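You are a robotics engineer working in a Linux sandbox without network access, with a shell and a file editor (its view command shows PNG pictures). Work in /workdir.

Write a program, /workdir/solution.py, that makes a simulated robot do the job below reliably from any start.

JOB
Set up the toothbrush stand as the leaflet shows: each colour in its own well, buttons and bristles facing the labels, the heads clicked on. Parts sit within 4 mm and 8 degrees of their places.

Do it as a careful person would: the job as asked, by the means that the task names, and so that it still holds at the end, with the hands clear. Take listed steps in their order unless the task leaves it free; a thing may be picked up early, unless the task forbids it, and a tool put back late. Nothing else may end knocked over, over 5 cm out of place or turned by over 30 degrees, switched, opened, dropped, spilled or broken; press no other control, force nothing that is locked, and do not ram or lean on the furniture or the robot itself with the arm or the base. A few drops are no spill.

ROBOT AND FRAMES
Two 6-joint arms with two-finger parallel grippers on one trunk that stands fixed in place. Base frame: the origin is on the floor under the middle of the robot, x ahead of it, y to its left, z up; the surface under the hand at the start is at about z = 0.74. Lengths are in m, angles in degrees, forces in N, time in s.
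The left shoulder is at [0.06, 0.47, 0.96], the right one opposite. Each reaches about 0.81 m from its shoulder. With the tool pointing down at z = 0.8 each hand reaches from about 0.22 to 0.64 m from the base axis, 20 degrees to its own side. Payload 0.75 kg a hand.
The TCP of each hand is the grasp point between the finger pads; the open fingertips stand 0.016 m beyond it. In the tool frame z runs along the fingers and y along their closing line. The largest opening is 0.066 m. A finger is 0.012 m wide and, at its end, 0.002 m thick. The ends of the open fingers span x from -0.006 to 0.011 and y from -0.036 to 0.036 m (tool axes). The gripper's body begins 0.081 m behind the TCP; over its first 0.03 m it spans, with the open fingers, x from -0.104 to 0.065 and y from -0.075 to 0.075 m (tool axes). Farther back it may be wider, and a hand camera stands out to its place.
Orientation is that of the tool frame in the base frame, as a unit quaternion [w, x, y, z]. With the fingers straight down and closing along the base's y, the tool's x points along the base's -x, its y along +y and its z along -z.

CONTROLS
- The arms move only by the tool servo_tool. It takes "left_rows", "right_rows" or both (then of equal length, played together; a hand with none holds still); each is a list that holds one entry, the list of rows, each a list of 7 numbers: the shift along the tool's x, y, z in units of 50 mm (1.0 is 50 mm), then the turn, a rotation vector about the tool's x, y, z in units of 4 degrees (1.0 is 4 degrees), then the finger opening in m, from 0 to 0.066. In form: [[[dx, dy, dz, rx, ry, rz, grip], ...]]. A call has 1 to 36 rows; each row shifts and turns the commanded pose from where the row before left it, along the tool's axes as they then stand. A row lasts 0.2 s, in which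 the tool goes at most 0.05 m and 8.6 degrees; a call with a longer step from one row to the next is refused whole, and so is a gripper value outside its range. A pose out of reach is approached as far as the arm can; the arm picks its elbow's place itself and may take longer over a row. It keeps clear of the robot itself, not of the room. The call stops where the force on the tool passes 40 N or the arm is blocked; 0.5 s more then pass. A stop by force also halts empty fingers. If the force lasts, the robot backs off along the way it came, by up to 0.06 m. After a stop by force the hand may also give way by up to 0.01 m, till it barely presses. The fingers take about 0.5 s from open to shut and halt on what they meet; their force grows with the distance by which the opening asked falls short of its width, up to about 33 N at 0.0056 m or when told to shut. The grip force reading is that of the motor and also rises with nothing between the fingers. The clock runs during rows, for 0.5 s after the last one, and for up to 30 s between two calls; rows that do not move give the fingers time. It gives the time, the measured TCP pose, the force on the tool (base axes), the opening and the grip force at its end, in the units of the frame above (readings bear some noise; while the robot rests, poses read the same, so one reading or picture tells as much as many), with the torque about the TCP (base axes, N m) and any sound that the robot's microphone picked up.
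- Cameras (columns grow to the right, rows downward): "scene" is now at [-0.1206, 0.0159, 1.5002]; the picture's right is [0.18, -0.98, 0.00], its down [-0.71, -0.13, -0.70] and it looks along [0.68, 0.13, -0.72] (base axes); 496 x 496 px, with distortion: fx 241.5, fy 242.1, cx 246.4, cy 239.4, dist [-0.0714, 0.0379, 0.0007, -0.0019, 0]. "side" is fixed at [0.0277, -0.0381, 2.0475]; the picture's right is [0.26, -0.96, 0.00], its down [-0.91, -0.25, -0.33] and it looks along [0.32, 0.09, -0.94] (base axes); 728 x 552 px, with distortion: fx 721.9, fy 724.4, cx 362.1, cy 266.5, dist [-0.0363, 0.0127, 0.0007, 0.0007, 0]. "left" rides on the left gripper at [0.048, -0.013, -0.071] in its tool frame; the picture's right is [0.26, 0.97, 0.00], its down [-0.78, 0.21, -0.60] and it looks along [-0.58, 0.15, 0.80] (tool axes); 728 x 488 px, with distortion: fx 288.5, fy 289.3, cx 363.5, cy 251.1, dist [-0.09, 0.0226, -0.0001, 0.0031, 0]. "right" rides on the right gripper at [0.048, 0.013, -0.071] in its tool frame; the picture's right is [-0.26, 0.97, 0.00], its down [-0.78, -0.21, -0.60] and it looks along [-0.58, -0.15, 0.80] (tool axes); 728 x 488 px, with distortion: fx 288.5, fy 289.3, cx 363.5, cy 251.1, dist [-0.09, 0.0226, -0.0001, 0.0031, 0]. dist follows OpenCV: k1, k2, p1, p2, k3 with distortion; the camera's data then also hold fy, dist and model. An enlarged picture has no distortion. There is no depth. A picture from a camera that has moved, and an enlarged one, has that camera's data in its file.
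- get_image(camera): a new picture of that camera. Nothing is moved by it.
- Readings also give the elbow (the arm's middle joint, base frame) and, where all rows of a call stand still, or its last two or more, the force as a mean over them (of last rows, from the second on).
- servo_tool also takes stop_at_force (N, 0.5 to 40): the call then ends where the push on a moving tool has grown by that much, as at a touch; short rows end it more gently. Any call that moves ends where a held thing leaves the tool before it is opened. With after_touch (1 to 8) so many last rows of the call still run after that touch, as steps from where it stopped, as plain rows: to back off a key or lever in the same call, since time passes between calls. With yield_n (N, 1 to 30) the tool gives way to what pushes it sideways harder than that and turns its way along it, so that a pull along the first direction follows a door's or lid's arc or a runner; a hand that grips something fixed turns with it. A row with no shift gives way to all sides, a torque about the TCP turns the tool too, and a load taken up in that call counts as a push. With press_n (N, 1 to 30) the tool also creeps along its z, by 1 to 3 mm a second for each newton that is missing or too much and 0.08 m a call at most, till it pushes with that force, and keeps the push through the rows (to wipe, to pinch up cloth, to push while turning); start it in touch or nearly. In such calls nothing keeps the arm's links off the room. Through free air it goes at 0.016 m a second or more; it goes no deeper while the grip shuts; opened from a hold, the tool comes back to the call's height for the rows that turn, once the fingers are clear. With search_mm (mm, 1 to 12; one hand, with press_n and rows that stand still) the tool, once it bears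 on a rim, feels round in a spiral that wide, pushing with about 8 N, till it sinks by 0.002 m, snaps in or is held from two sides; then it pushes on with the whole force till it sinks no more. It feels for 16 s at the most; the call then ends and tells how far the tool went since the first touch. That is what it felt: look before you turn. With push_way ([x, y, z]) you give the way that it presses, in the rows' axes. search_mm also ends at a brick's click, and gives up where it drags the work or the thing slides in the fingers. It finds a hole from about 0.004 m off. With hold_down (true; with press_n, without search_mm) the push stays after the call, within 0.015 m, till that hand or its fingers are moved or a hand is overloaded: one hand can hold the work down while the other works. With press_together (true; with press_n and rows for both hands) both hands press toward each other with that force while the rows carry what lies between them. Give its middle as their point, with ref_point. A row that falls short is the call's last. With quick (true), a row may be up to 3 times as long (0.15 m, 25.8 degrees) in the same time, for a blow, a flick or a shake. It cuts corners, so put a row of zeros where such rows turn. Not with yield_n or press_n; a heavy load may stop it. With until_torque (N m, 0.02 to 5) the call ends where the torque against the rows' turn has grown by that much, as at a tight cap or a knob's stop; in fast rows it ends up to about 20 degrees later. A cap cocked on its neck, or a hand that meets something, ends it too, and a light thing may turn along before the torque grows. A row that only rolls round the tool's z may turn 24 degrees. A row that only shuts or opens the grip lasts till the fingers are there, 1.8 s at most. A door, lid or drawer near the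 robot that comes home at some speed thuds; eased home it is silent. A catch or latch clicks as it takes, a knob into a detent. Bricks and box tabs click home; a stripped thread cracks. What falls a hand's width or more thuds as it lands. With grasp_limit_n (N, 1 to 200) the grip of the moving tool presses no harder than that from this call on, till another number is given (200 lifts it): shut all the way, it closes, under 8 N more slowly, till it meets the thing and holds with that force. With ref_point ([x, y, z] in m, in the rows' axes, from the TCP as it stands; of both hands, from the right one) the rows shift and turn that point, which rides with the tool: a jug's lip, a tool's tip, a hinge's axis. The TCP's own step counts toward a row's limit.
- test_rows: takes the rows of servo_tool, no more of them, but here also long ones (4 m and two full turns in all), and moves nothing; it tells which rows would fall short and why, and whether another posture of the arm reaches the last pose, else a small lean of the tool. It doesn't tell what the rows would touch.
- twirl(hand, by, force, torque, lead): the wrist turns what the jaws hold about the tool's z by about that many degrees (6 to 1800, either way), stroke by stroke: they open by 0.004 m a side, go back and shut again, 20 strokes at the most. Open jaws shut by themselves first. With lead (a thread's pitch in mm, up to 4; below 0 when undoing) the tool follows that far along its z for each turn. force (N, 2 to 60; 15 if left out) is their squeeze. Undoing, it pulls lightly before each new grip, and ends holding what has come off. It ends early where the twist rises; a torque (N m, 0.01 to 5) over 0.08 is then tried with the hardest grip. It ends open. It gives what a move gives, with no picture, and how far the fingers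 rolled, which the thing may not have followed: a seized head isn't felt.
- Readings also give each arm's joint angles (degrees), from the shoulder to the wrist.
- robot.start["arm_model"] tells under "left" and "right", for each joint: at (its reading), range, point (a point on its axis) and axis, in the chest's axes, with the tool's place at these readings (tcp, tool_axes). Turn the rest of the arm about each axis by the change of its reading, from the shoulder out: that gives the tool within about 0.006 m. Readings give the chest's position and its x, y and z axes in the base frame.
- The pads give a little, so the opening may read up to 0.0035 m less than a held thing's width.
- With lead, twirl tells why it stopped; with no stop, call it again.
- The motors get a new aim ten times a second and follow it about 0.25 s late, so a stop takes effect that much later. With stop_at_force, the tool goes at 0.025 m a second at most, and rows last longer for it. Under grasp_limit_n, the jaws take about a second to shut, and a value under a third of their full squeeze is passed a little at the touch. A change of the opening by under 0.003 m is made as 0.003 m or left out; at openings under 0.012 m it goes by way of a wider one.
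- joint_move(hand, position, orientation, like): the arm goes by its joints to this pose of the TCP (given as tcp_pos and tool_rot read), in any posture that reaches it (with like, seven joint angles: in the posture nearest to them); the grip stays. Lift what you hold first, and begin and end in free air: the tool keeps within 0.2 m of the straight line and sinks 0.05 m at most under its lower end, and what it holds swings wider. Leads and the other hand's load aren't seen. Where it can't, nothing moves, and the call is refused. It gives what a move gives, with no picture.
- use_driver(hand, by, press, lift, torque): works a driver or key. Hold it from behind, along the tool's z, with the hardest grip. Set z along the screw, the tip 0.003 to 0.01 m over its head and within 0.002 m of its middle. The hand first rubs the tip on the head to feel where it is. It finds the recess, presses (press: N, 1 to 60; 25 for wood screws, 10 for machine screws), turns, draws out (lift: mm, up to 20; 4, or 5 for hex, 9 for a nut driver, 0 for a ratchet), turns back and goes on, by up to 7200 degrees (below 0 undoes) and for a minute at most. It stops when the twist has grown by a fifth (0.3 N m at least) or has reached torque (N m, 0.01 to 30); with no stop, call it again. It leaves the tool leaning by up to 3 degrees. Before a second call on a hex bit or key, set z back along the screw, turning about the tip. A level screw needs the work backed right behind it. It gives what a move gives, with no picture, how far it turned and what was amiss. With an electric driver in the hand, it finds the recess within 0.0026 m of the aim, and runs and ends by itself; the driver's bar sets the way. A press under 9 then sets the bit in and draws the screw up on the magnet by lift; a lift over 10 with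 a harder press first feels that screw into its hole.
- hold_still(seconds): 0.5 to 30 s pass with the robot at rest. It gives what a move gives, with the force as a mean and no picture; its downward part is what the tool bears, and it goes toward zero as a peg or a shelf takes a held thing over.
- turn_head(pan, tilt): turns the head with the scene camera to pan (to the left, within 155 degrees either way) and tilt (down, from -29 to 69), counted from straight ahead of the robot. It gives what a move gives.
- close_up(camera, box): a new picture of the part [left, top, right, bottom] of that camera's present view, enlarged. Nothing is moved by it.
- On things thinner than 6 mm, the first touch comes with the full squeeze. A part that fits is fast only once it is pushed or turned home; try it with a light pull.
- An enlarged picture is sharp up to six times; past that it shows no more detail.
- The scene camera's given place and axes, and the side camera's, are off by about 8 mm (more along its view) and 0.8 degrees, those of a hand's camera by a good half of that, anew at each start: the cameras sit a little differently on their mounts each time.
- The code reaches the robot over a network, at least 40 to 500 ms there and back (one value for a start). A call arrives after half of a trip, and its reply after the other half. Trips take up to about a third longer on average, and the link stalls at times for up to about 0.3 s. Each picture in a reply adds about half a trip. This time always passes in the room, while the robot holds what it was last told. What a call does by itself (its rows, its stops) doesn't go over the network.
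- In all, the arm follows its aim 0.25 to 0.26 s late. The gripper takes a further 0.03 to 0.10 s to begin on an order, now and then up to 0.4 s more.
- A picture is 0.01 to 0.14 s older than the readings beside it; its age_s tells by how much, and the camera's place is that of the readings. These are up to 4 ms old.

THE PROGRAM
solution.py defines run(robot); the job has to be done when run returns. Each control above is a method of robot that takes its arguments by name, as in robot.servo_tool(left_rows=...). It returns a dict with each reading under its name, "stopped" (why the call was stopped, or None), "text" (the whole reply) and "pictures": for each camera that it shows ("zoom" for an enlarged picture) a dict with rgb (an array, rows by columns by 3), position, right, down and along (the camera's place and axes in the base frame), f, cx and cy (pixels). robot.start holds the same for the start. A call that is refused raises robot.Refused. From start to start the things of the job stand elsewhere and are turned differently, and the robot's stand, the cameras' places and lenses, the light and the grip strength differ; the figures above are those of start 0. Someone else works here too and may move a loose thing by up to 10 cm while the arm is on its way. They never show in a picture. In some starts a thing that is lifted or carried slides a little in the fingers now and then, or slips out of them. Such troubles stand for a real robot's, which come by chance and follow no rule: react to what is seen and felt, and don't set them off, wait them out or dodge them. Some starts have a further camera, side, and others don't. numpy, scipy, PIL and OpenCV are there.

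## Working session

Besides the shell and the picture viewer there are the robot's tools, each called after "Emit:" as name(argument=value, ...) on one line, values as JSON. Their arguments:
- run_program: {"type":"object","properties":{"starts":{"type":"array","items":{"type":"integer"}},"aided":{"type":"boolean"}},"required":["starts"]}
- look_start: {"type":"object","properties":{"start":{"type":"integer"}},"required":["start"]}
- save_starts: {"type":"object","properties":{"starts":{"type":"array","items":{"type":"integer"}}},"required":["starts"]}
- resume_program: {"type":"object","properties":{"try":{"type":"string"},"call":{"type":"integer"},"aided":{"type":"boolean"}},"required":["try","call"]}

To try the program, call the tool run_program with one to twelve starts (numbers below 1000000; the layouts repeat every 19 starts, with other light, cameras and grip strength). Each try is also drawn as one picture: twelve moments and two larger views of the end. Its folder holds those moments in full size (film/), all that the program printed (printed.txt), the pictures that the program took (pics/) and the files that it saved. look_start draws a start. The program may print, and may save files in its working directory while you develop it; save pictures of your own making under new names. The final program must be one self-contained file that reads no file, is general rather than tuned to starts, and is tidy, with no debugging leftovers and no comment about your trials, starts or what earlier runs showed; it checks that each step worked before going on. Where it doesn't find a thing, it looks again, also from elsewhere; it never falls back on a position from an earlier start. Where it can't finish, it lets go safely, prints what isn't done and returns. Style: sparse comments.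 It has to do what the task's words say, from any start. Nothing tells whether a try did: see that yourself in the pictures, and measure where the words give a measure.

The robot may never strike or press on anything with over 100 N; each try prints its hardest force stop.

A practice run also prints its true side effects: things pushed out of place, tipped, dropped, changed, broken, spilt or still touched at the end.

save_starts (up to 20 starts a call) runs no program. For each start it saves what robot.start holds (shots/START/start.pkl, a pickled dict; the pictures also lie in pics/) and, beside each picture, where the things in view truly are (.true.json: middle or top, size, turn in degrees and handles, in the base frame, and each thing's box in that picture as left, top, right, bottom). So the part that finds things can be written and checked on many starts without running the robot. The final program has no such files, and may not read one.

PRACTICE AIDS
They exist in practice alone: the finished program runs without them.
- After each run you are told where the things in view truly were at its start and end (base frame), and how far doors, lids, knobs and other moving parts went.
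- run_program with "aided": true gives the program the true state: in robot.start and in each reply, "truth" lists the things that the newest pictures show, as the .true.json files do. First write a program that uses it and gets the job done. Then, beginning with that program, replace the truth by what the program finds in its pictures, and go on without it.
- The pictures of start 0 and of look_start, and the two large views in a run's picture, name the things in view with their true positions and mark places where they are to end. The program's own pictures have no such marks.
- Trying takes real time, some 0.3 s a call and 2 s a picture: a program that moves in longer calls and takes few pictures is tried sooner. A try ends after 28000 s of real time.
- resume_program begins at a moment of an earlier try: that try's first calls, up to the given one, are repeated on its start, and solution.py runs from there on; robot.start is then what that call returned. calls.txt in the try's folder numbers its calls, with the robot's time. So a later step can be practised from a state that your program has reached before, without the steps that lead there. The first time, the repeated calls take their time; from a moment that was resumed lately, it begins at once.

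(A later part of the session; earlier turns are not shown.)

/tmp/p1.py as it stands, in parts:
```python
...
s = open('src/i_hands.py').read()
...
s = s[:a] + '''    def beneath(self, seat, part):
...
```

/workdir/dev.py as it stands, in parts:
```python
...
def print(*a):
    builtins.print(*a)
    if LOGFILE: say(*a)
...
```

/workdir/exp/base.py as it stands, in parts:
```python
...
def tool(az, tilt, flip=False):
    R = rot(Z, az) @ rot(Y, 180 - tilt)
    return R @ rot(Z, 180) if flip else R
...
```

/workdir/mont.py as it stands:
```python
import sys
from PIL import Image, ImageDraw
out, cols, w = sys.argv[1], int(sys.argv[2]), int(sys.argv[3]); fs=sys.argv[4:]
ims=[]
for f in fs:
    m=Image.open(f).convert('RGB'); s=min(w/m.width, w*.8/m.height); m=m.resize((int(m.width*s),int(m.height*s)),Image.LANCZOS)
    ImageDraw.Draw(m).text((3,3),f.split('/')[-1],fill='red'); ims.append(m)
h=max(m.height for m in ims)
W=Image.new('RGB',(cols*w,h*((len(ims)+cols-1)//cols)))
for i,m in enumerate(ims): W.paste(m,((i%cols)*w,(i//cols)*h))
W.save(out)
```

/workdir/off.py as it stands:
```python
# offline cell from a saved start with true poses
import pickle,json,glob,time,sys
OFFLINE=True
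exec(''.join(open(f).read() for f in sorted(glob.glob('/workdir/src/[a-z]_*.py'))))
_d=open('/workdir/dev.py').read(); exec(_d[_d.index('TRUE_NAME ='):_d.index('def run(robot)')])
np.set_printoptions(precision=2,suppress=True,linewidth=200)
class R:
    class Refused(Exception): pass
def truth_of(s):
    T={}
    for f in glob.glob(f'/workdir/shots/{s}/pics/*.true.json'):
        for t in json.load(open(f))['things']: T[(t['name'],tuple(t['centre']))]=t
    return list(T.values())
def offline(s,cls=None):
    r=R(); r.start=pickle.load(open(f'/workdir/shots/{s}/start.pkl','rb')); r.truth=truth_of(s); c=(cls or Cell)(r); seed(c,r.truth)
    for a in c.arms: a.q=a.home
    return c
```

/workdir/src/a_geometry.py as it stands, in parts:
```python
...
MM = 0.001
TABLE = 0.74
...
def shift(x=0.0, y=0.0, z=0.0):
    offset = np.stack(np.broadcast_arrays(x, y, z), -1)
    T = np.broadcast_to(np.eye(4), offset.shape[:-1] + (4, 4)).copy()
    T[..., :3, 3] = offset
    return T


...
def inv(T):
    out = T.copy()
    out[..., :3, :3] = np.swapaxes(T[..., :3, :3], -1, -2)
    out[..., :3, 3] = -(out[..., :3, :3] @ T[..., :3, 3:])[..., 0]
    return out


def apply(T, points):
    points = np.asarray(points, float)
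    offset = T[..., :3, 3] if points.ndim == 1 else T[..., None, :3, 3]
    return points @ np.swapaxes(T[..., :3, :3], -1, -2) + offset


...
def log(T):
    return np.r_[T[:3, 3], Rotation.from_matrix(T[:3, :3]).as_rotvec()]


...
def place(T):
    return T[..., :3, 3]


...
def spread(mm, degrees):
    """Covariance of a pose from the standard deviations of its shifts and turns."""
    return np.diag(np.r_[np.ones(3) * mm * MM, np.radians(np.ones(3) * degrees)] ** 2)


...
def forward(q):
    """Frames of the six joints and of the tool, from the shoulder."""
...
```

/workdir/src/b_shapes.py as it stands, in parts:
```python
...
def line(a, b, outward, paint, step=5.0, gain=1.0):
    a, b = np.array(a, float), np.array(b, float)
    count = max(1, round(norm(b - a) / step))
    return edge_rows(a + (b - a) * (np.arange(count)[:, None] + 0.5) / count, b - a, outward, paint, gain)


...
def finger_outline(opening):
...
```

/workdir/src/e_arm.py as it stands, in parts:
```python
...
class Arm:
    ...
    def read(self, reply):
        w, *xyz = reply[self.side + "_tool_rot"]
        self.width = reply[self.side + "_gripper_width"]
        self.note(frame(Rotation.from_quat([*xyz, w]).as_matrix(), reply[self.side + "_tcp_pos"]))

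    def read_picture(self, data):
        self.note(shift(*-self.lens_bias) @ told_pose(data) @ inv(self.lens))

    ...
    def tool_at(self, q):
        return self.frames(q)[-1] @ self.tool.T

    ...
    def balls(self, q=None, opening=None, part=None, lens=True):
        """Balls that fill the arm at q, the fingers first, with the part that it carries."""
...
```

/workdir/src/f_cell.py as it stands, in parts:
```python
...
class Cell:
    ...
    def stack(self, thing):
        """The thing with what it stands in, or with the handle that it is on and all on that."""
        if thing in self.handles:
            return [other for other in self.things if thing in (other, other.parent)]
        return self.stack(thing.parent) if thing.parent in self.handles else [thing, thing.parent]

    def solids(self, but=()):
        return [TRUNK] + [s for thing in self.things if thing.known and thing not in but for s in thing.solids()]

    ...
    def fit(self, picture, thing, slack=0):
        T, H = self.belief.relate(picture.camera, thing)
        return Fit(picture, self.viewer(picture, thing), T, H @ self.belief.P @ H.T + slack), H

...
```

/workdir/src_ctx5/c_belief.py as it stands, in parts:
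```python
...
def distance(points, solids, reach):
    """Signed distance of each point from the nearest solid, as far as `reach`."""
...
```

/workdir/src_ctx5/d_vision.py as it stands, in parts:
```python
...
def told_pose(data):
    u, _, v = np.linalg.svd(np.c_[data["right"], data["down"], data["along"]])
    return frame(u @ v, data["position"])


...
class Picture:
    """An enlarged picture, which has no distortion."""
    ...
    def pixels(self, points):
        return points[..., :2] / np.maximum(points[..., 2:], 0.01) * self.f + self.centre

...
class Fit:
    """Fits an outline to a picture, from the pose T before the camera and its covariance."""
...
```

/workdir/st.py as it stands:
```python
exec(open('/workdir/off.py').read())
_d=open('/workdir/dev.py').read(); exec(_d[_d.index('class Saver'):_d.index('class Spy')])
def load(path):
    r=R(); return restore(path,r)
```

View /tmp/m.jpg

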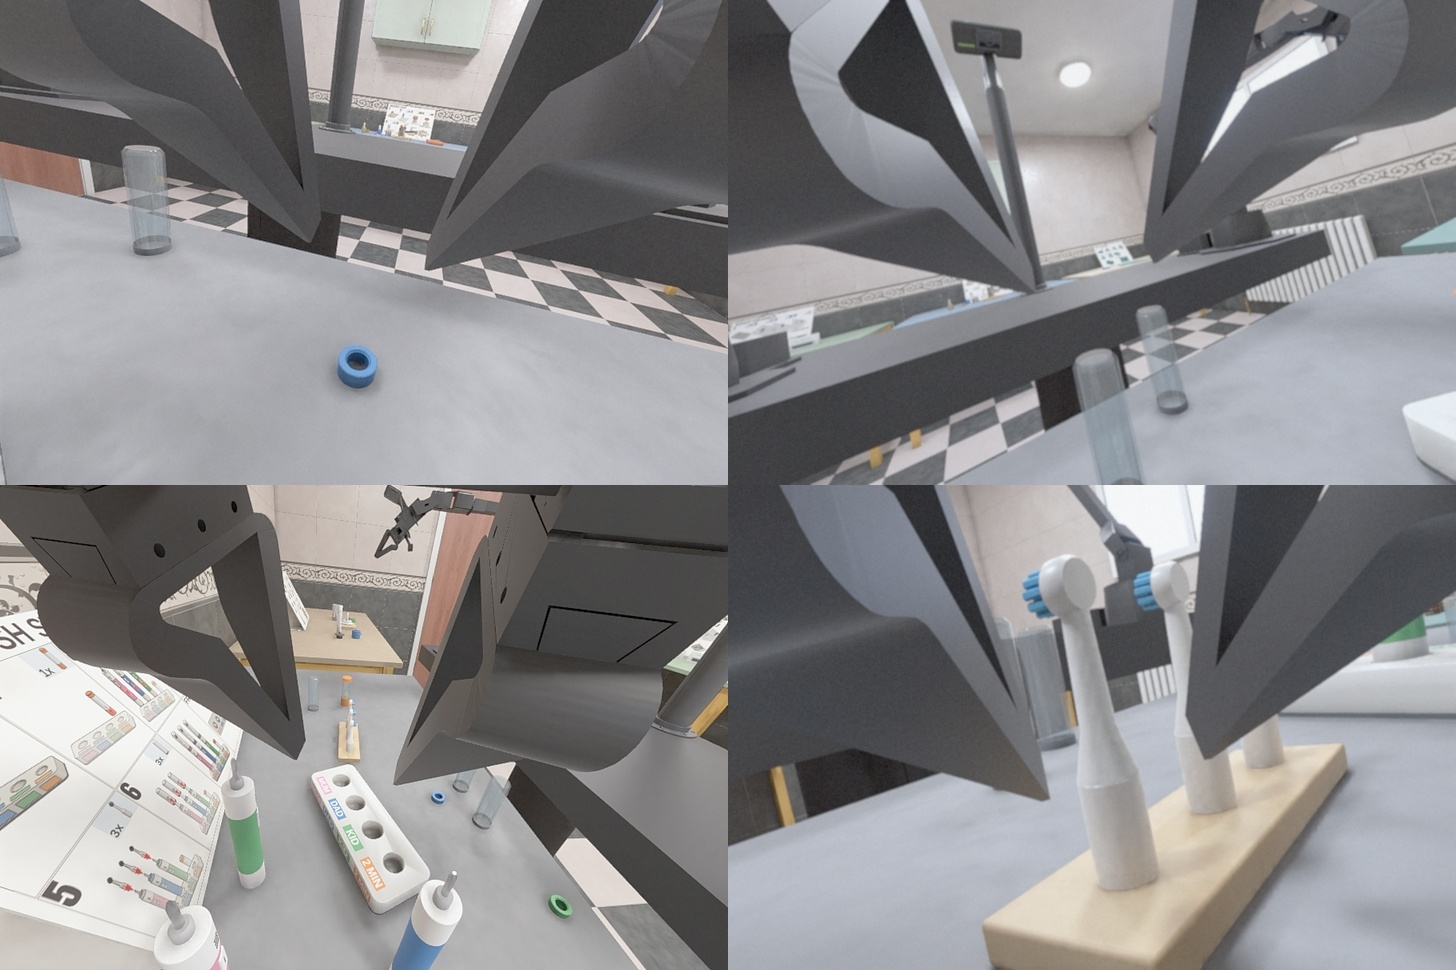

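```bash
cd /workdir && cat > sl.py <<'EOF'
exec(open('st.py').read())
ims=[]
for run,n,side in [('026_start8',333,0),('026_start8',578,1),('026_start2',27,0),('026_start16',740,0)]:
    sts=sorted(glob.glob(f'runs/{run}/state*.pkl')); c=load(([s for s in sts if int(s[-8:-4])<=n] or sts)[-1])
    d=json.load(open(f'runs/{run}/pics/{n:03d}_zoom.json')); im=cv2.imread(f'runs/{run}/pics/{n:03d}_zoom.png'); im=np.clip((im/255.)**.6*255,0,255).astype(np.uint8)
    arm=c.arms[d.get('camera','').count('right')] if 'camera' in d else c.arms[side]
    print(d.keys())
    arm=c.arms[side]; arm.read_picture(d); V=inv(arm.camera.pose)
    for x,z,col in [(.18,.833,(0,0,255)),(.18,.773,(0,255,0)),(.16,.74,(255,0,0)),(.18,.74,(255,255,0)),(.14,.833,(0,255,255)),(.14,.773,(255,0,255))]:
        p=apply(V,np.array([(x,y,z) for y in np.arange(-.6,.7,.02)])); p=p[p[:,2]>.03]; uv=p[:,:2]/p[:,2:]*d['f']+[d['cx'],d['cy']]
        for u in uv:
            if abs(u).max()<2000: cv2.circle(im,(int(u[0]),int(u[1])),2,col,-1)
    ims.append(cv2.rotate(im,cv2.ROTATE_180))
cv2.imwrite('/tmp/m.jpg',np.vstack([np.hstack(ims[:2]),np.hstack(ims[2:])]))
EOF
python3 sl.py | tail -1
```

```text
dict_keys(['position', 'right', 'down', 'along', 'f', 'cx', 'cy', 'age_s'])
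```

View /tmp/m.jpg

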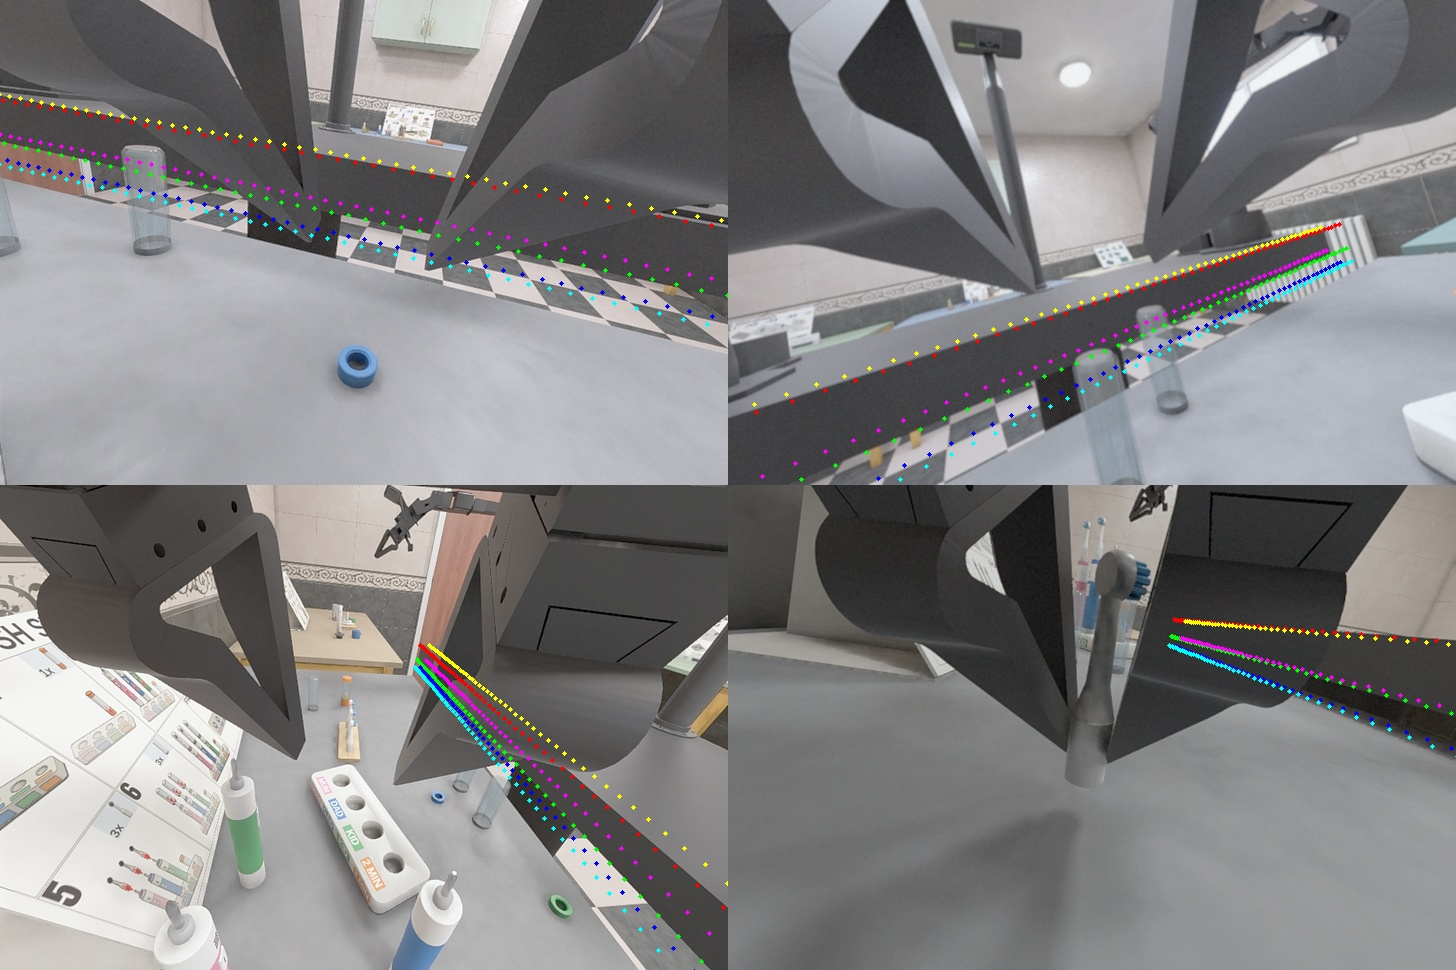

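```bash
cd /workdir && cat > g1.py <<'EOF'
exec(open('st.py').read())
for run in sys.argv[1:]:
    T=pickle.load(open(f'runs/{run}/trace.pkl','rb')); print(run)
    for i,e in enumerate(T):
        if e['by'][1:3]==['grip','take'] and e['width']<.034:
            b=T[i-1]; m=shift(.06,.47*(1 if e['side']=='left' else -1),.96); p=lambda q:(place(m@forward(q)[-1])*1e3)
            k=0
            while 'settle' in T[i-1-k]['by']: k+=1
            if p(b['want'])[2]<775: print(' ',e['n'],e['side'],'w %.1f'%(e['width']*1e3),'settles',k,'want',p(b['want']).round(0),'miss',(p(b['q'])-p(b['want'])).round(1),'F',b['force'],'elbow %.0f'%b['q'][2])
c=load('runs/026_start2/state0372.pkl'); T=pickle.load(open('runs/026_start2/trace.pkl','rb')); arm=c.arms[0]
for n in (385,417):
    e=[e for e in T if e['n']==n][0]; B=arm.balls(e['q'],.037); print('tip z',(B[:,2]-B[:,3]).min()-TABLE, 'gap', (distance(B[:,:3],c.solids([c.rings[2]]),.08)-B[:,3]).min(), 'tool x',arm.tool_at(e['q'])[:3,0])
print(arm.offsets.value, log(arm.tool.T)*1e3, log(inv(arm.lens)@arm.camera.T)*1e3, log(inv(arm.mount)@arm.base.T)*1e3)
EOF
python3 g1.py 026_start2 026_start3 026_start8 026_start16; ls shots/*/pics/*side.png | wc -l; python3 mont.py /tmp/m.jpg 4 420 $(ls shots/*/pics/*side.png | head -12)
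```

```text
026_start2
  282 left w 22.1 settles 5 want [591. 372. 757.] miss [1.3 0.3 1.2] F [3.7, 0.6, 12.0] elbow 89
  334 left w 22.1 settles 5 want [353. 114. 760.] miss [0.7 0.2 2.3] F [2.1, 2.1, 16.1] elbow 80
  386 left w 32.7 settles 5 want [263. 297. 756.] miss [ 0.6 -0.5  2.3] F [-8.3, 8.0, 32.0] elbow 133
  419 left w 21.5 settles 5 want [264. 290. 757.] miss [-0.1  1.3  2.2] F [0.7, 1.9, 5.9] elbow 132
  471 right w 12.2 settles 1 want [498. -98. 773.] miss [-0.   0.3  0.5] F [-13.0, -10.3, 5.1] elbow 84
  508 left w 12.2 settles 3 want [319. -98. 764.] miss [-0.7  0.1 -0.5] F [-9.8, 17.3, 5.4] elbow 71
  551 right w 12.2 settles 0 want [501. -52. 773.] miss [-0.8 -0.2  0.6] F [-12.2, -11.6, 5.4] elbow 78
  586 left w 12.2 settles 1 want [319. -98. 765.] miss [ 0.1 -0.4 -0.5] F [-9.9, 19.3, 4.4] elbow 70
  629 right w 12.2 settles 1 want [504.  -7. 772.] miss [-0.7  0.2 -0.3] F [-8.1, -8.8, 5.4] elbow 65
  666 left w 12.2 settles 1 want [ 320. -137.  766.] miss [ 0.5 -0.2  0.1] F [0.9, -3.0, 3.0] elbow 61
026_start3
  228 left w 22.1 settles 2 want [297. 313. 759.] miss [ 0.6  0.  -0.3] F [3.7, -3.8, 5.5] elbow 129
026_start8
  244 right w 21.8 settles 0 want [364. 125. 759.] miss [-0.  -0.2 -0.5] F [-7.9, -27.0, 7.4] elbow 47
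  299 left w 22.1 settles 0 want [349. 187. 763.] miss [ 0.6 -0.3  0.8] F [4.4, -1.5, 4.1] elbow 82
  348 left w 21.8 settles 0 want [550. 335. 757.] miss [-0.6  0.2 -0.5] F [-18.3, 5.8, 3.6] elbow 51
  399 right w 12.0 settles 5 want [ 492. -204.  768.] miss [-1.1  0.7  0.1] F [-12.5, -2.8, 4.3] elbow 56
  440 right w 12.0 settles 3 want [ 491. -159.  770.] miss [ 0.4  0.6 -0.6] F [-21.0, -7.6, 3.9] elbow 53
  487 right w 12.0 settles 3 want [ 489. -112.  771.] miss [ 0.2  0.8 -0.2] F [8.3, 3.3, 1.3] elbow 46
026_start16
  358 left w 22.2 settles 1 want [419. 374. 759.] miss [0.3 0.2 0.1] F [16.4, -2.1, -7.5] elbow 104
  397 right w 22.2 settles 2 want [304. 108. 762.] miss [-0.2  0.6 -0.8] F [-9.1, -20.5, 3.2] elbow 51
  449 left w 21.8 settles 0 want [362. 337. 759.] miss [0.3 0.3 0.7] F [3.9, 0.1, 4.9] elbow 116
  487 right w 21.8 settles 1 want [304. 107. 762.] miss [ 0.1  0.7 -0.2] F [-10.5, -22.9, 3.6] elbow 52
  535 left w 22.2 settles 2 want [358. 490. 765.] miss [ 0.2  0.3 -0.7] F [5.8, -1.2, 4.4] elbow 114
  582 right w 12.1 settles 0 want [266. -55. 772.] miss [ 0.4 -0.5  0.3] F [0.6, 2.9, 4.5] elbow 75
  629 right w 12.1 settles 0 want [266.  -9. 772.] miss [ 0.6  0.  -0.3] F [16.4, 22.3, -8.2] elbow 53
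  680 left w 12.1 settles 5 want [275. -98. 765.] miss [-0.9 -0.1  1. ] F [-12.6, 20.2, 6.4] elbow 55
  715 left w 12.1 settles 0 want [512. 419. 771.] miss [ 0.5 -0.3 -0.7] F [24.5, -10.3, -9.4] elbow 59
19Traceback (most recent call last):
  File "/workdir/g1.py", line 10, in <module>
    c=load('runs/026_start2/state0372.pkl'); T=pickle.load(open('runs/026_start2/trace.pkl','rb')); arm=c.arms[0]
  File "<string>", line 4, in load
  File "<string>", line 20, in restore
FileNotFoundError: [Errno 2] No such file or directory: 'runs/026_start2/state0372.pkl'
```

View /tmp/m.jpg

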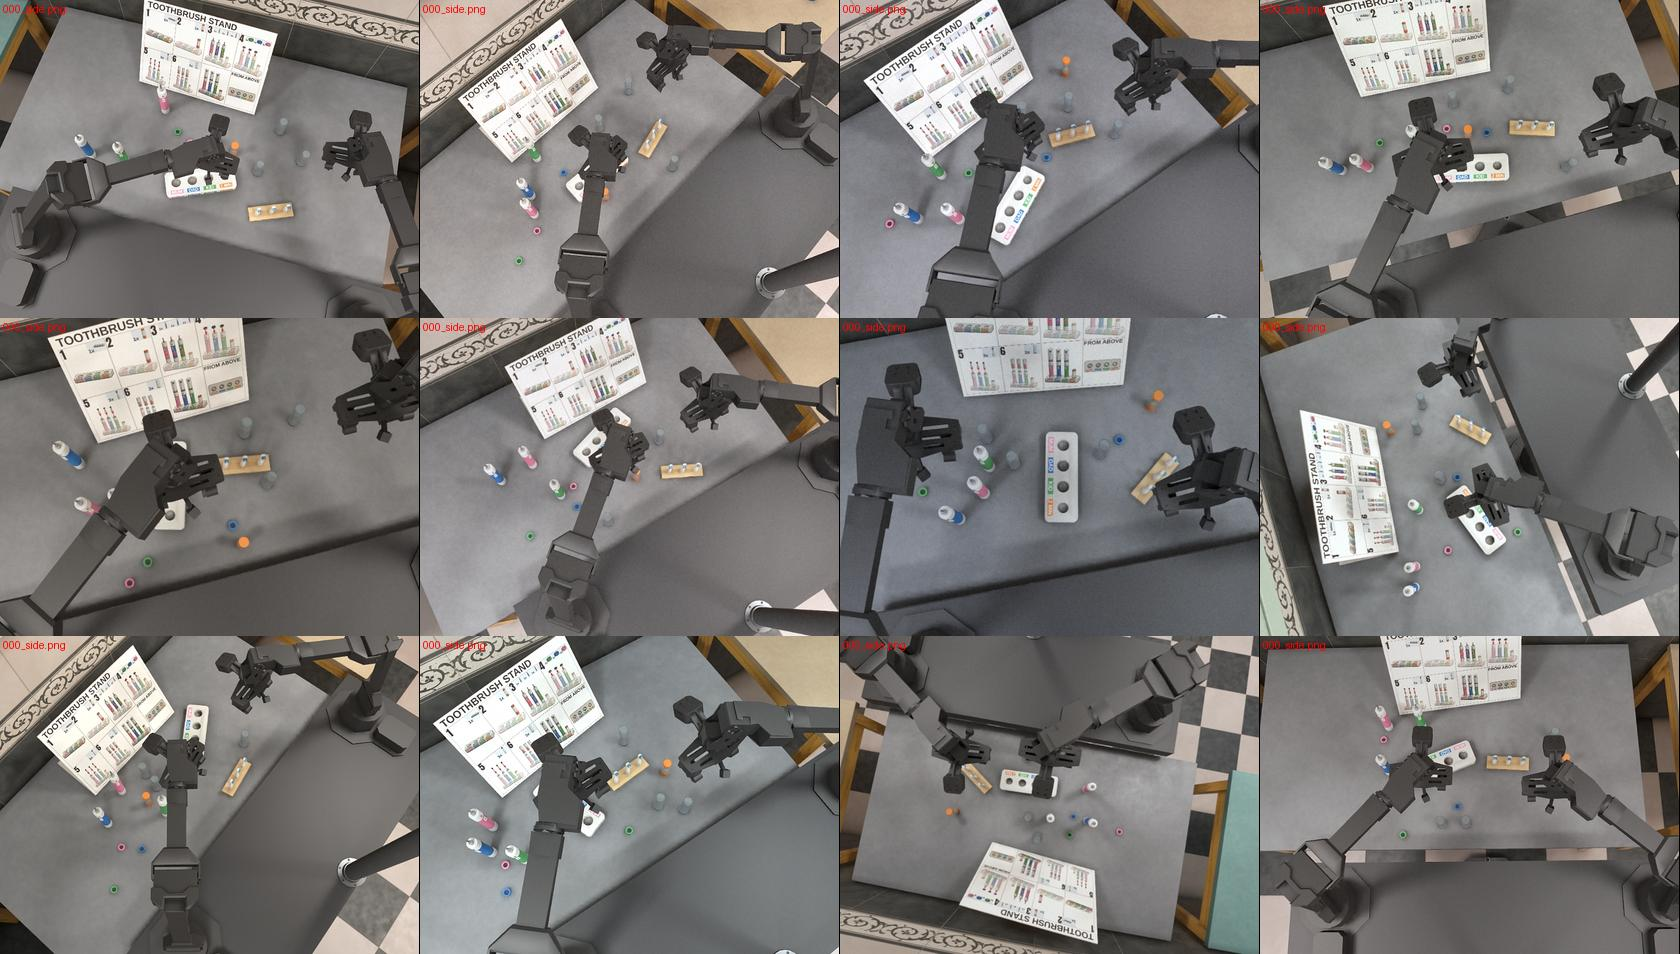

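```bash
cd /workdir && cat > rect.py <<'EOF'
exec(open('off.py').read())
ims=[]
for s in range(19):
    st=pickle.load(open(f'shots/{s}/start.pkl','rb')); d=st['pictures'].get('side') or st['pictures']['scene']
    X_,Y_=np.meshgrid(np.arange(1.0,0.05,-.004),np.arange(.9,-.7,-.004),indexing='ij'); P=np.stack([X_,Y_,0*X_+.74],-1).reshape(-1,3)
    p=apply(inv(told_pose(d)),P); K=np.array([[d['f'],0,d['cx']],[0,d['fy'],d['cy']],[0,0,1]])
    uv=cv2.projectPoints(p,np.zeros(3),np.zeros(3),K,np.array(d['dist']))[0].reshape(*X_.shape,2).astype(np.float32)
    im=cv2.remap(d['rgb'][...,::-1].copy(),uv,None,cv2.INTER_LINEAR)
    px=lambda x,y:(int((.9-y)/.004),int((1-x)/.004))
    for x in (.2,.3): cv2.line(im,px(x,.9),px(x,-.7),(0,255,255),1)
    for y in (-.3,.5): cv2.line(im,px(1,y),px(0,y),(0,255,255),1)
    T=truth_of(s); c=np.array([t['centre'] for t in T if 'leaflet' not in t['name']]); L=[t['centre'][:2] for t in T if 'leaflet' in t['name']]
    cv2.putText(im,f'{s} x>{c[:,0].min():.2f} y {c[:,1].min():.2f}..{c[:,1].max():.2f} L{L[0] if L else ""}',(3,12),0,.42,(0,255,0),1)
    ims.append(im)
ims.append(ims[0]*0)
cv2.imwrite('/tmp/m.jpg',np.vstack([np.hstack(ims[i:i+4]) for i in range(0,20,4)]))
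EOF
python3 rect.py; ls runs/026_start2/state*; python3 - <<'EOF'
exec(open('/workdir/st.py').read())
import os; os.chdir('/workdir')
f=[s for s in sorted(glob.glob('runs/026_start2/state*.pkl')) if int(s[-8:-4])<=420][-1]
c=load(f); T=pickle.load(open('runs/026_start2/trace.pkl','rb')); arm=c.arms[0]
for n in (281,333,385,417):
    e=[e for e in T if e['n']==n][0]; B=arm.balls(e['q'],.037); print('tip z',(B[:,2]-B[:,3]).min()-TABLE, 'gap', (distance(B[:,:3],c.solids([c.rings[2]]),.08)-B[:,3]).min(), 'tool x',arm.tool_at(e['q'])[:3,0])
print(arm.offsets.value, log(arm.tool.T)*1e3, log(inv(arm.lens)@arm.camera.T)*1e3, log(inv(arm.mount)@arm.base.T)*1e3)
for f in ['026_start3/state1035','026_start8/state0640','026_start16/state0958']:
    g=sorted(glob.glob('runs/'+f.split('/')[0]+'/state*.pkl'))[-1]; c=load(g)
    for arm in c.arms: print(g,arm.offsets.value, log(arm.tool.T)*1e3, log(inv(arm.lens)@arm.camera.T)*1e3, log(inv(arm.mount)@arm.base.T)*1e3)
EOF
```

```text
runs/026_start2/state0043.pkl
runs/026_start2/state0084.pkl
runs/026_start2/state0121.pkl
runs/026_start2/state0174.pkl
runs/026_start2/state0218.pkl
runs/026_start2/state0264.pkl
runs/026_start2/state0314.pkl
runs/026_start2/state0367.pkl
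runs/026_start2/state0388.pkl
runs/026_start2/state0456.pkl
runs/026_start2/state0490.pkl
runs/026_start2/state0537.pkl
runs/026_start2/state0570.pkl
runs/026_start2/state0614.pkl
runs/026_start2/state0650.pkl
runs/026_start2/state0694.pkl
runs/026_start2/state0750.pkl
runs/026_start2/state0799.pkl
runs/026_start2/state0832.pkl
tip z 0.002066758244825717 gap 0.032 tool x [-0.92  0.2  -0.35]
tip z 0.0037061939119431564 gap 0.02076831212391976 tool x [ 0.95 -0.2  -0.26]
tip z 0.003533772965936266 gap 0.014406763229500791 tool x [ 0.05 -0.98 -0.17]
tip z 0.003361558707695722 gap 0.020839735287644497 tool x [ 0.98  0.03 -0.17]
[-1.37  0.12  0.22  4.24 -0.75  0.41] [ 1.22 -0.8  -1.82 -5.34  0.52  0.01] [ -2.05   1.69  -8.11  -0.26 -14.12   6.27] [-0.86 -1.33  2.11  1.83 -1.15 -0.01]
runs/026_start3/state1174.pkl [-0.12  0.17 -0.14  2.36  0.52 -2.33] [ 0.28  0.33 -0.26  0.57  1.32 -0.36] [-0.55  5.53  7.4   1.6   9.11 -5.21] [-3.28 -0.18 -0.65  1.99 -0.99 -0.  ]
runs/026_start3/state1174.pkl [ 1.87  0.69 -0.73 -3.19 -2.43  2.93] [ 0.19  0.91 -0.12 -0.22  1.08  0.41] [-0.34  0.   -2.12  5.18 -4.39 -5.78] [-2.41  1.61 -0.16 -0.63 -0.67  0.02]
runs/026_start8/state0643.pkl [-1.07  0.06 -0.11  3.46  0.84  4.45] [ 0.43 -0.25  0.42 -0.37  0.12  0.67] [ 3.22 -4.88  4.5  -0.58  7.7   1.16] [ 2.01 -0.07 -1.05  1.   -0.14 -0.01]
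runs/026_start8/state0643.pkl [-0.13  0.38 -0.5  -0.2   2.71 -0.77] [-0.17 -0.29  0.44 -1.34 -0.77 -0.07] [ 0.61 -3.32  3.14 -3.55  0.87  8.07] [ 4.28  2.29  0.74 -0.23 -0.3  -0.  ]
runs/026_start16/state0953.pkl [ 0.64 -0.35  0.05 -3.02 -1.69 -2.75] [ 0.49 -0.06  0.07  0.62 -0.86 -0.35] [-0.95 -3.22 -8.15 -0.54  3.7   0.56] [-0.8   2.74 -1.03 -2.17  2.35  0.01]
runs/026_start16/state0953.pkl [-0.32  0.19 -0.37 -0.42  2.09 -1.71] [-0.37 -0.14  0.42 -1.33 -0.67 -0.26] [-0.81  2.1   3.29 -3.87 -1.1   3.87] [ 2.92  0.45 -1.24 -0.62 -0.16 -0.  ]
```

View /tmp/m.jpg

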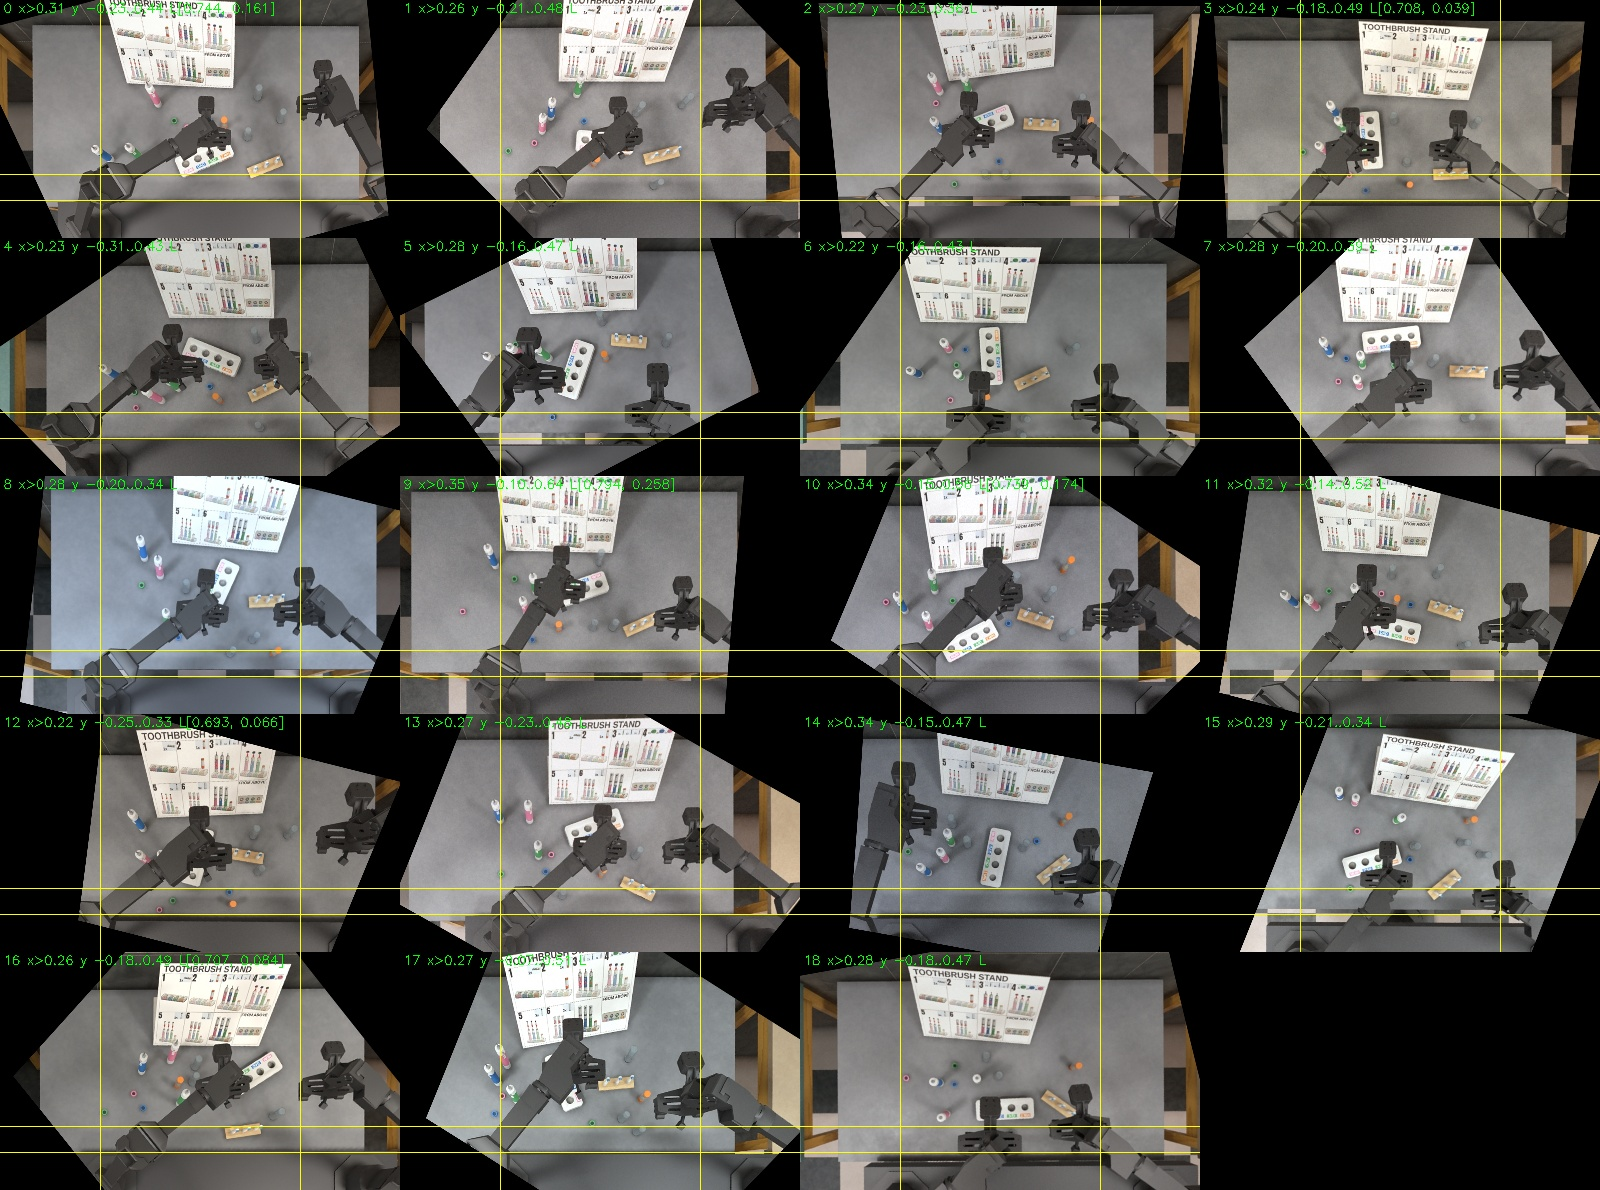

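```bash
cd /workdir && head -12 runs/026_start2/calls.txt | cut -c1-160; cat > fg.py <<'EOF'
exec(open('st.py').read())
ims=[]
for run in sys.argv[1:]:
    T=pickle.load(open(f'runs/{run}/trace.pkl','rb')); sts=sorted(glob.glob(f'runs/{run}/state*.pkl')); c0=load(sts[0]); c=load(sts[-1])
    for e in T:
        if e['by'][1:3]==['grip','calibrate']:
            k=e['side']=='right'; arm=c.arms[k]; f=f"runs/{run}/pics/{e['n']+1:03d}_zoom"
            d=json.load(open(f+'.json')); d['rgb']=cv2.imread(f+'.png')[...,::-1]; p=Picture(arm.camera,d)
            rows=finger_outline(e['width']/MM); rows[:,:3]*=MM
            V=inv(arm.camera.T); fit=Fit(p,lambda _:rows,V,spread(4,.02))
            print(run,e['side'],'w',e['width'],'q %.2f'%fit.quality,'fingers vs final',log(inv(V)@fit.T)[:3]*1e3,'tool0',log(c0.arms[k].tool.T)[:3]*1e3,'tool',log(arm.tool.T)[:3]*1e3,'cam',log(arm.camera.T@inv(arm.lens))[:3]*1e3)
            im=np.clip((p.image/255)**.6*255,0,255).astype(np.uint8)
            for u,m in zip(p.pixels(apply(fit.T,rows[:,:3])),fit.miss): cv2.circle(im,tuple(int(v*8) for v in u),9,(0,255,0) if abs(m)<1.2 else (255,0,0),-1,cv2.LINE_AA,3)
            ims.append(im[...,::-1])
cv2.imwrite('/tmp/m.jpg',np.vstack([np.hstack(ims[:2]),np.hstack(ims[2:4])]))
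EOF
python3 fg.py 026_start2 026_start3 026_start8 026_start16
```

```text
1 3.1 s servo_tool
2 5.8 s servo_tool
3 10.8 s servo_tool
4 11.8 s joint_move
5 16.3 s servo_tool
6 17.3 s joint_move
7 17.5 s close_up
8 19.3 s close_up
9 19.7 s close_up
10 20.0 s close_up
11 42.0 s close_up
12 46.2 s servo_tool
026_start2 left w 0.0399 q 0.20 fingers vs final [12.14 -4.36  3.95] tool0 [ 0.35 -0.19 -0.35] tool [ 1.13 -0.61 -2.  ] cam [ 2.63 -4.32 -7.69]Traceback (most recent call last):
  File "/workdir/fg.py", line 8, in <module>
    d=json.load(open(f+'.json')); d['rgb']=cv2.imread(f+'.png')[...,::-1]; p=Picture(arm.camera,d)
                ~~~~^^^^^^^^^^^
FileNotFoundError: [Errno 2] No such file or directory: 'runs/026_start2/pics/029_zoom.json'
```

View /tmp/m.jpg

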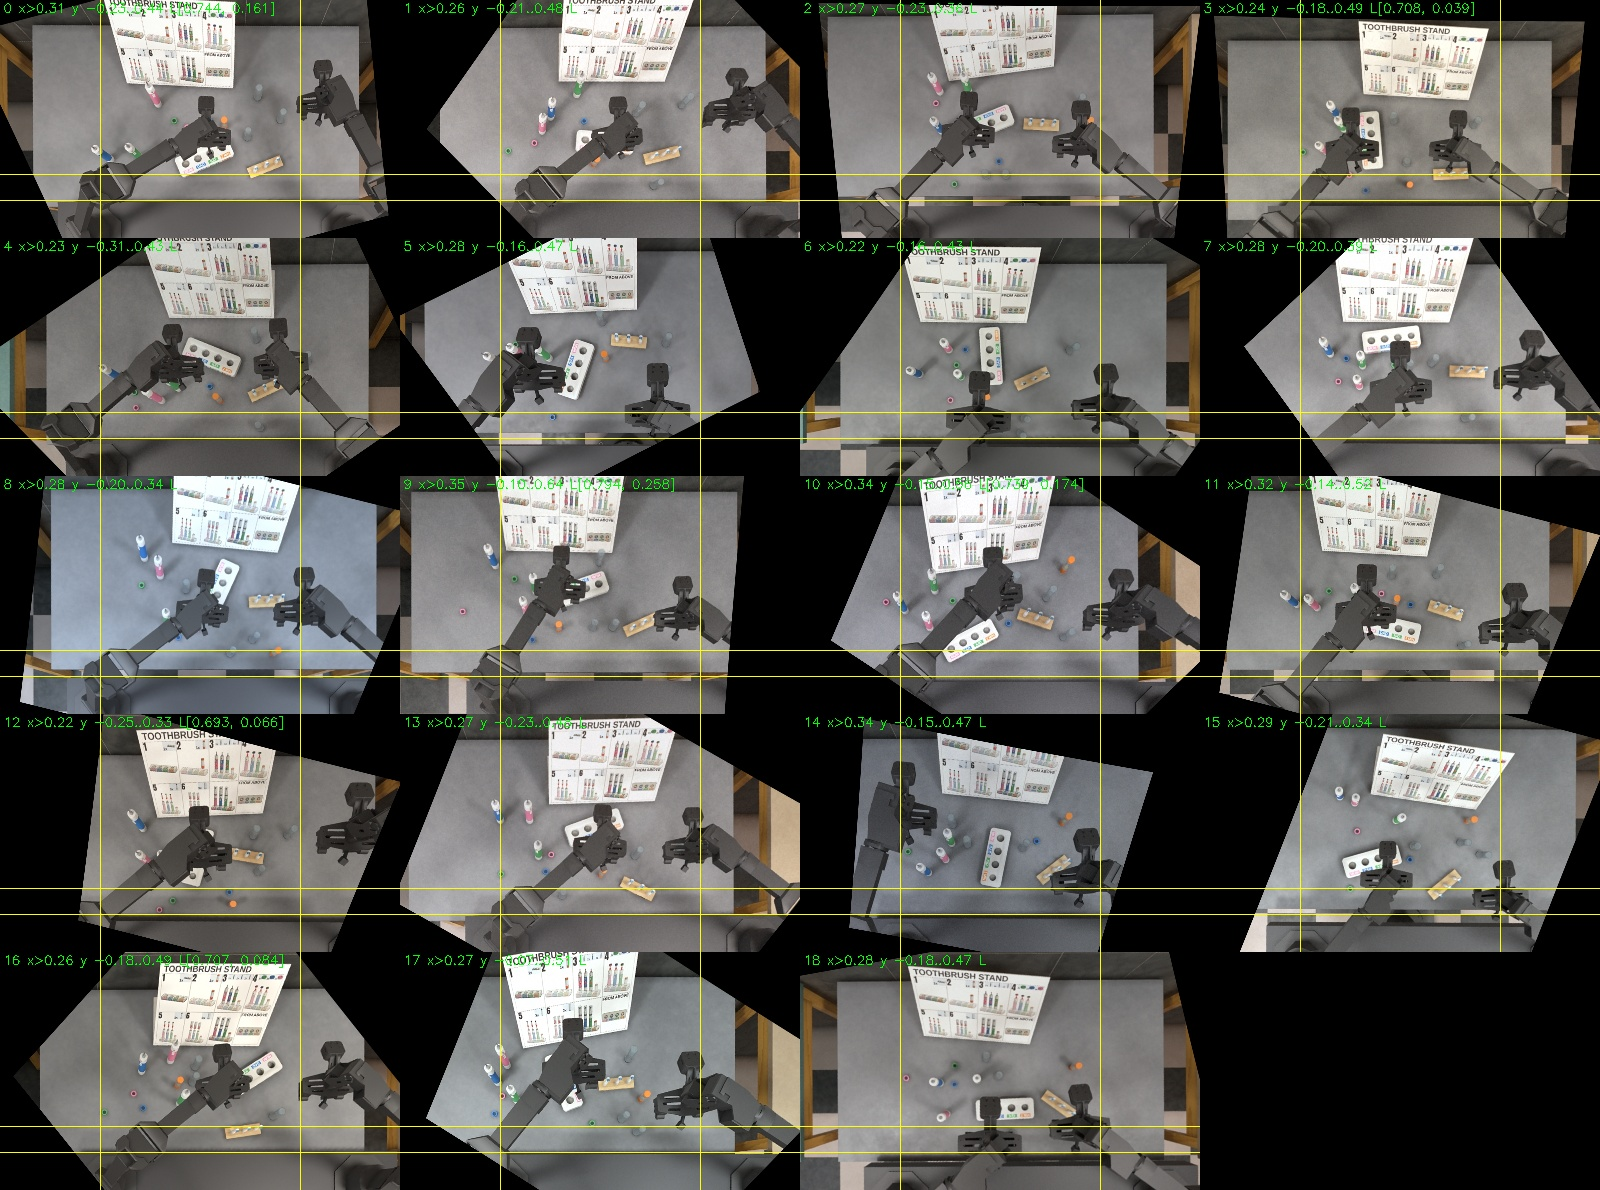

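```bash
cd /workdir && ls runs/026_start2/pics | head -30 | grep png | tr '\n' ' '; sed -i "s/{e\['n'\]+1:03d}_zoom\"/{min(int(x[-12:-9]) for x in glob.glob(f'runs\/{run}\/pics\/???_zoom.png') if int(x[-12:-9])>=e['n']):03d}_zoom\"/" fg.py && sed -i "s/f=f\"runs\/{run}\/pics\/{min(\(.*\)):03d}_zoom\"/nn=min(\1); f=f'runs\/{run}\/pics\/{nn:03d}_zoom'/" fg.py && python3 fg.py 026_start2 026_start3 026_start8 026_start16; sed -n 11,16p runs/026_start2/calls.txt
```

```text
000_left.png 000_right.png 000_scene.png 000_side.png 010_zoom.png 011_zoom.png 012_zoom.png 013_zoom.png 014_zoom.png 017_zoom.png 021_zoom.png 022_zoom.png 026_zoom.png 027_zoom.png 031_zoom.png 026_start2 left w 0.0399 q 0.16 fingers vs final [ 1.89 -0.95 -0.77] tool0 [ 0.35 -0.19 -0.35] tool [ 1.13 -0.61 -2.  ] cam [ 2.63 -4.32 -7.69]
026_start2 right w 0.0399 q 0.12 fingers vs final [ 6.38 -2.8   9.22] tool0 [-0.1   0.19  0.  ] tool [0.22 0.09 0.07] cam [-1.09 -3.97  3.35]
026_start3 left w 0.0399 q 0.17 fingers vs final [-1.36 11.19  0.49] tool0 [ 0.4  -0.24  0.02] tool [ 0.28  0.33 -0.26] cam [-8.39  2.46  2.72]
026_start3 right w 0.0399 q 0.20 fingers vs final [-0.48 -6.06  1.05] tool0 [-0.07  0.53  0.09] tool [ 0.19  0.91 -0.12] cam [ 1.77 -0.29 -1.45]
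026_start8 left w 0.04 q 0.09 fingers vs final [2.35 7.72 2.75] tool0 [-0.07  0.18  0.15] tool [ 0.43 -0.25  0.42] cam [2.14 3.45 6.49]
026_start8 right w 0.04 q 0.20 fingers vs final [11.47 -1.96  4.47] tool0 [-0.47 -0.27  0.24] tool [-0.17 -0.29  0.44] cam [0.34 0.82 4.33]
026_start16 left w 0.0402 q 0.13 fingers vs final [ 0.56 -0.43  5.66] tool0 [ 0.19 -0.    0.02] tool [ 0.49 -0.06  0.07] cam [ 7.   -2.51 -4.65]
026_start16 right w 0.0402 q 0.15 fingers vs final [1.24 1.46 3.67] tool0 [-0.56 -0.05  0.1 ] tool [-0.37 -0.14  0.42] cam [-3.56 -1.87  1.2 ]
11 42.0 s close_up
12 46.2 s servo_tool
13 46.5 s close_up
14 52.4 s servo_tool
15 53.3 s joint_move
16 53.5 s close_upTraceback (most recent call last):
  File "/workdir/fg.py", line 15, in <module>
    cv2.imwrite('/tmp/m.jpg',np.vstack([np.hstack(ims[:2]),np.hstack(ims[2:4])]))
                                        ~~~~~~~~~^^^^^^^^^
    return _nx.concatenate(arrs, 1, dtype=dtype, casting=casting)
           ~~~~~~~~~~~~~~~^^^^^^^^^^^^^^^^^^^^^^^^^^^^^^^^^^^^^^^
ValueError: all the input array dimensions except for the concatenation axis must match exactly, but along dimension 0, the array at index 0 has size 496 and the array at index 1 has size 485
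```

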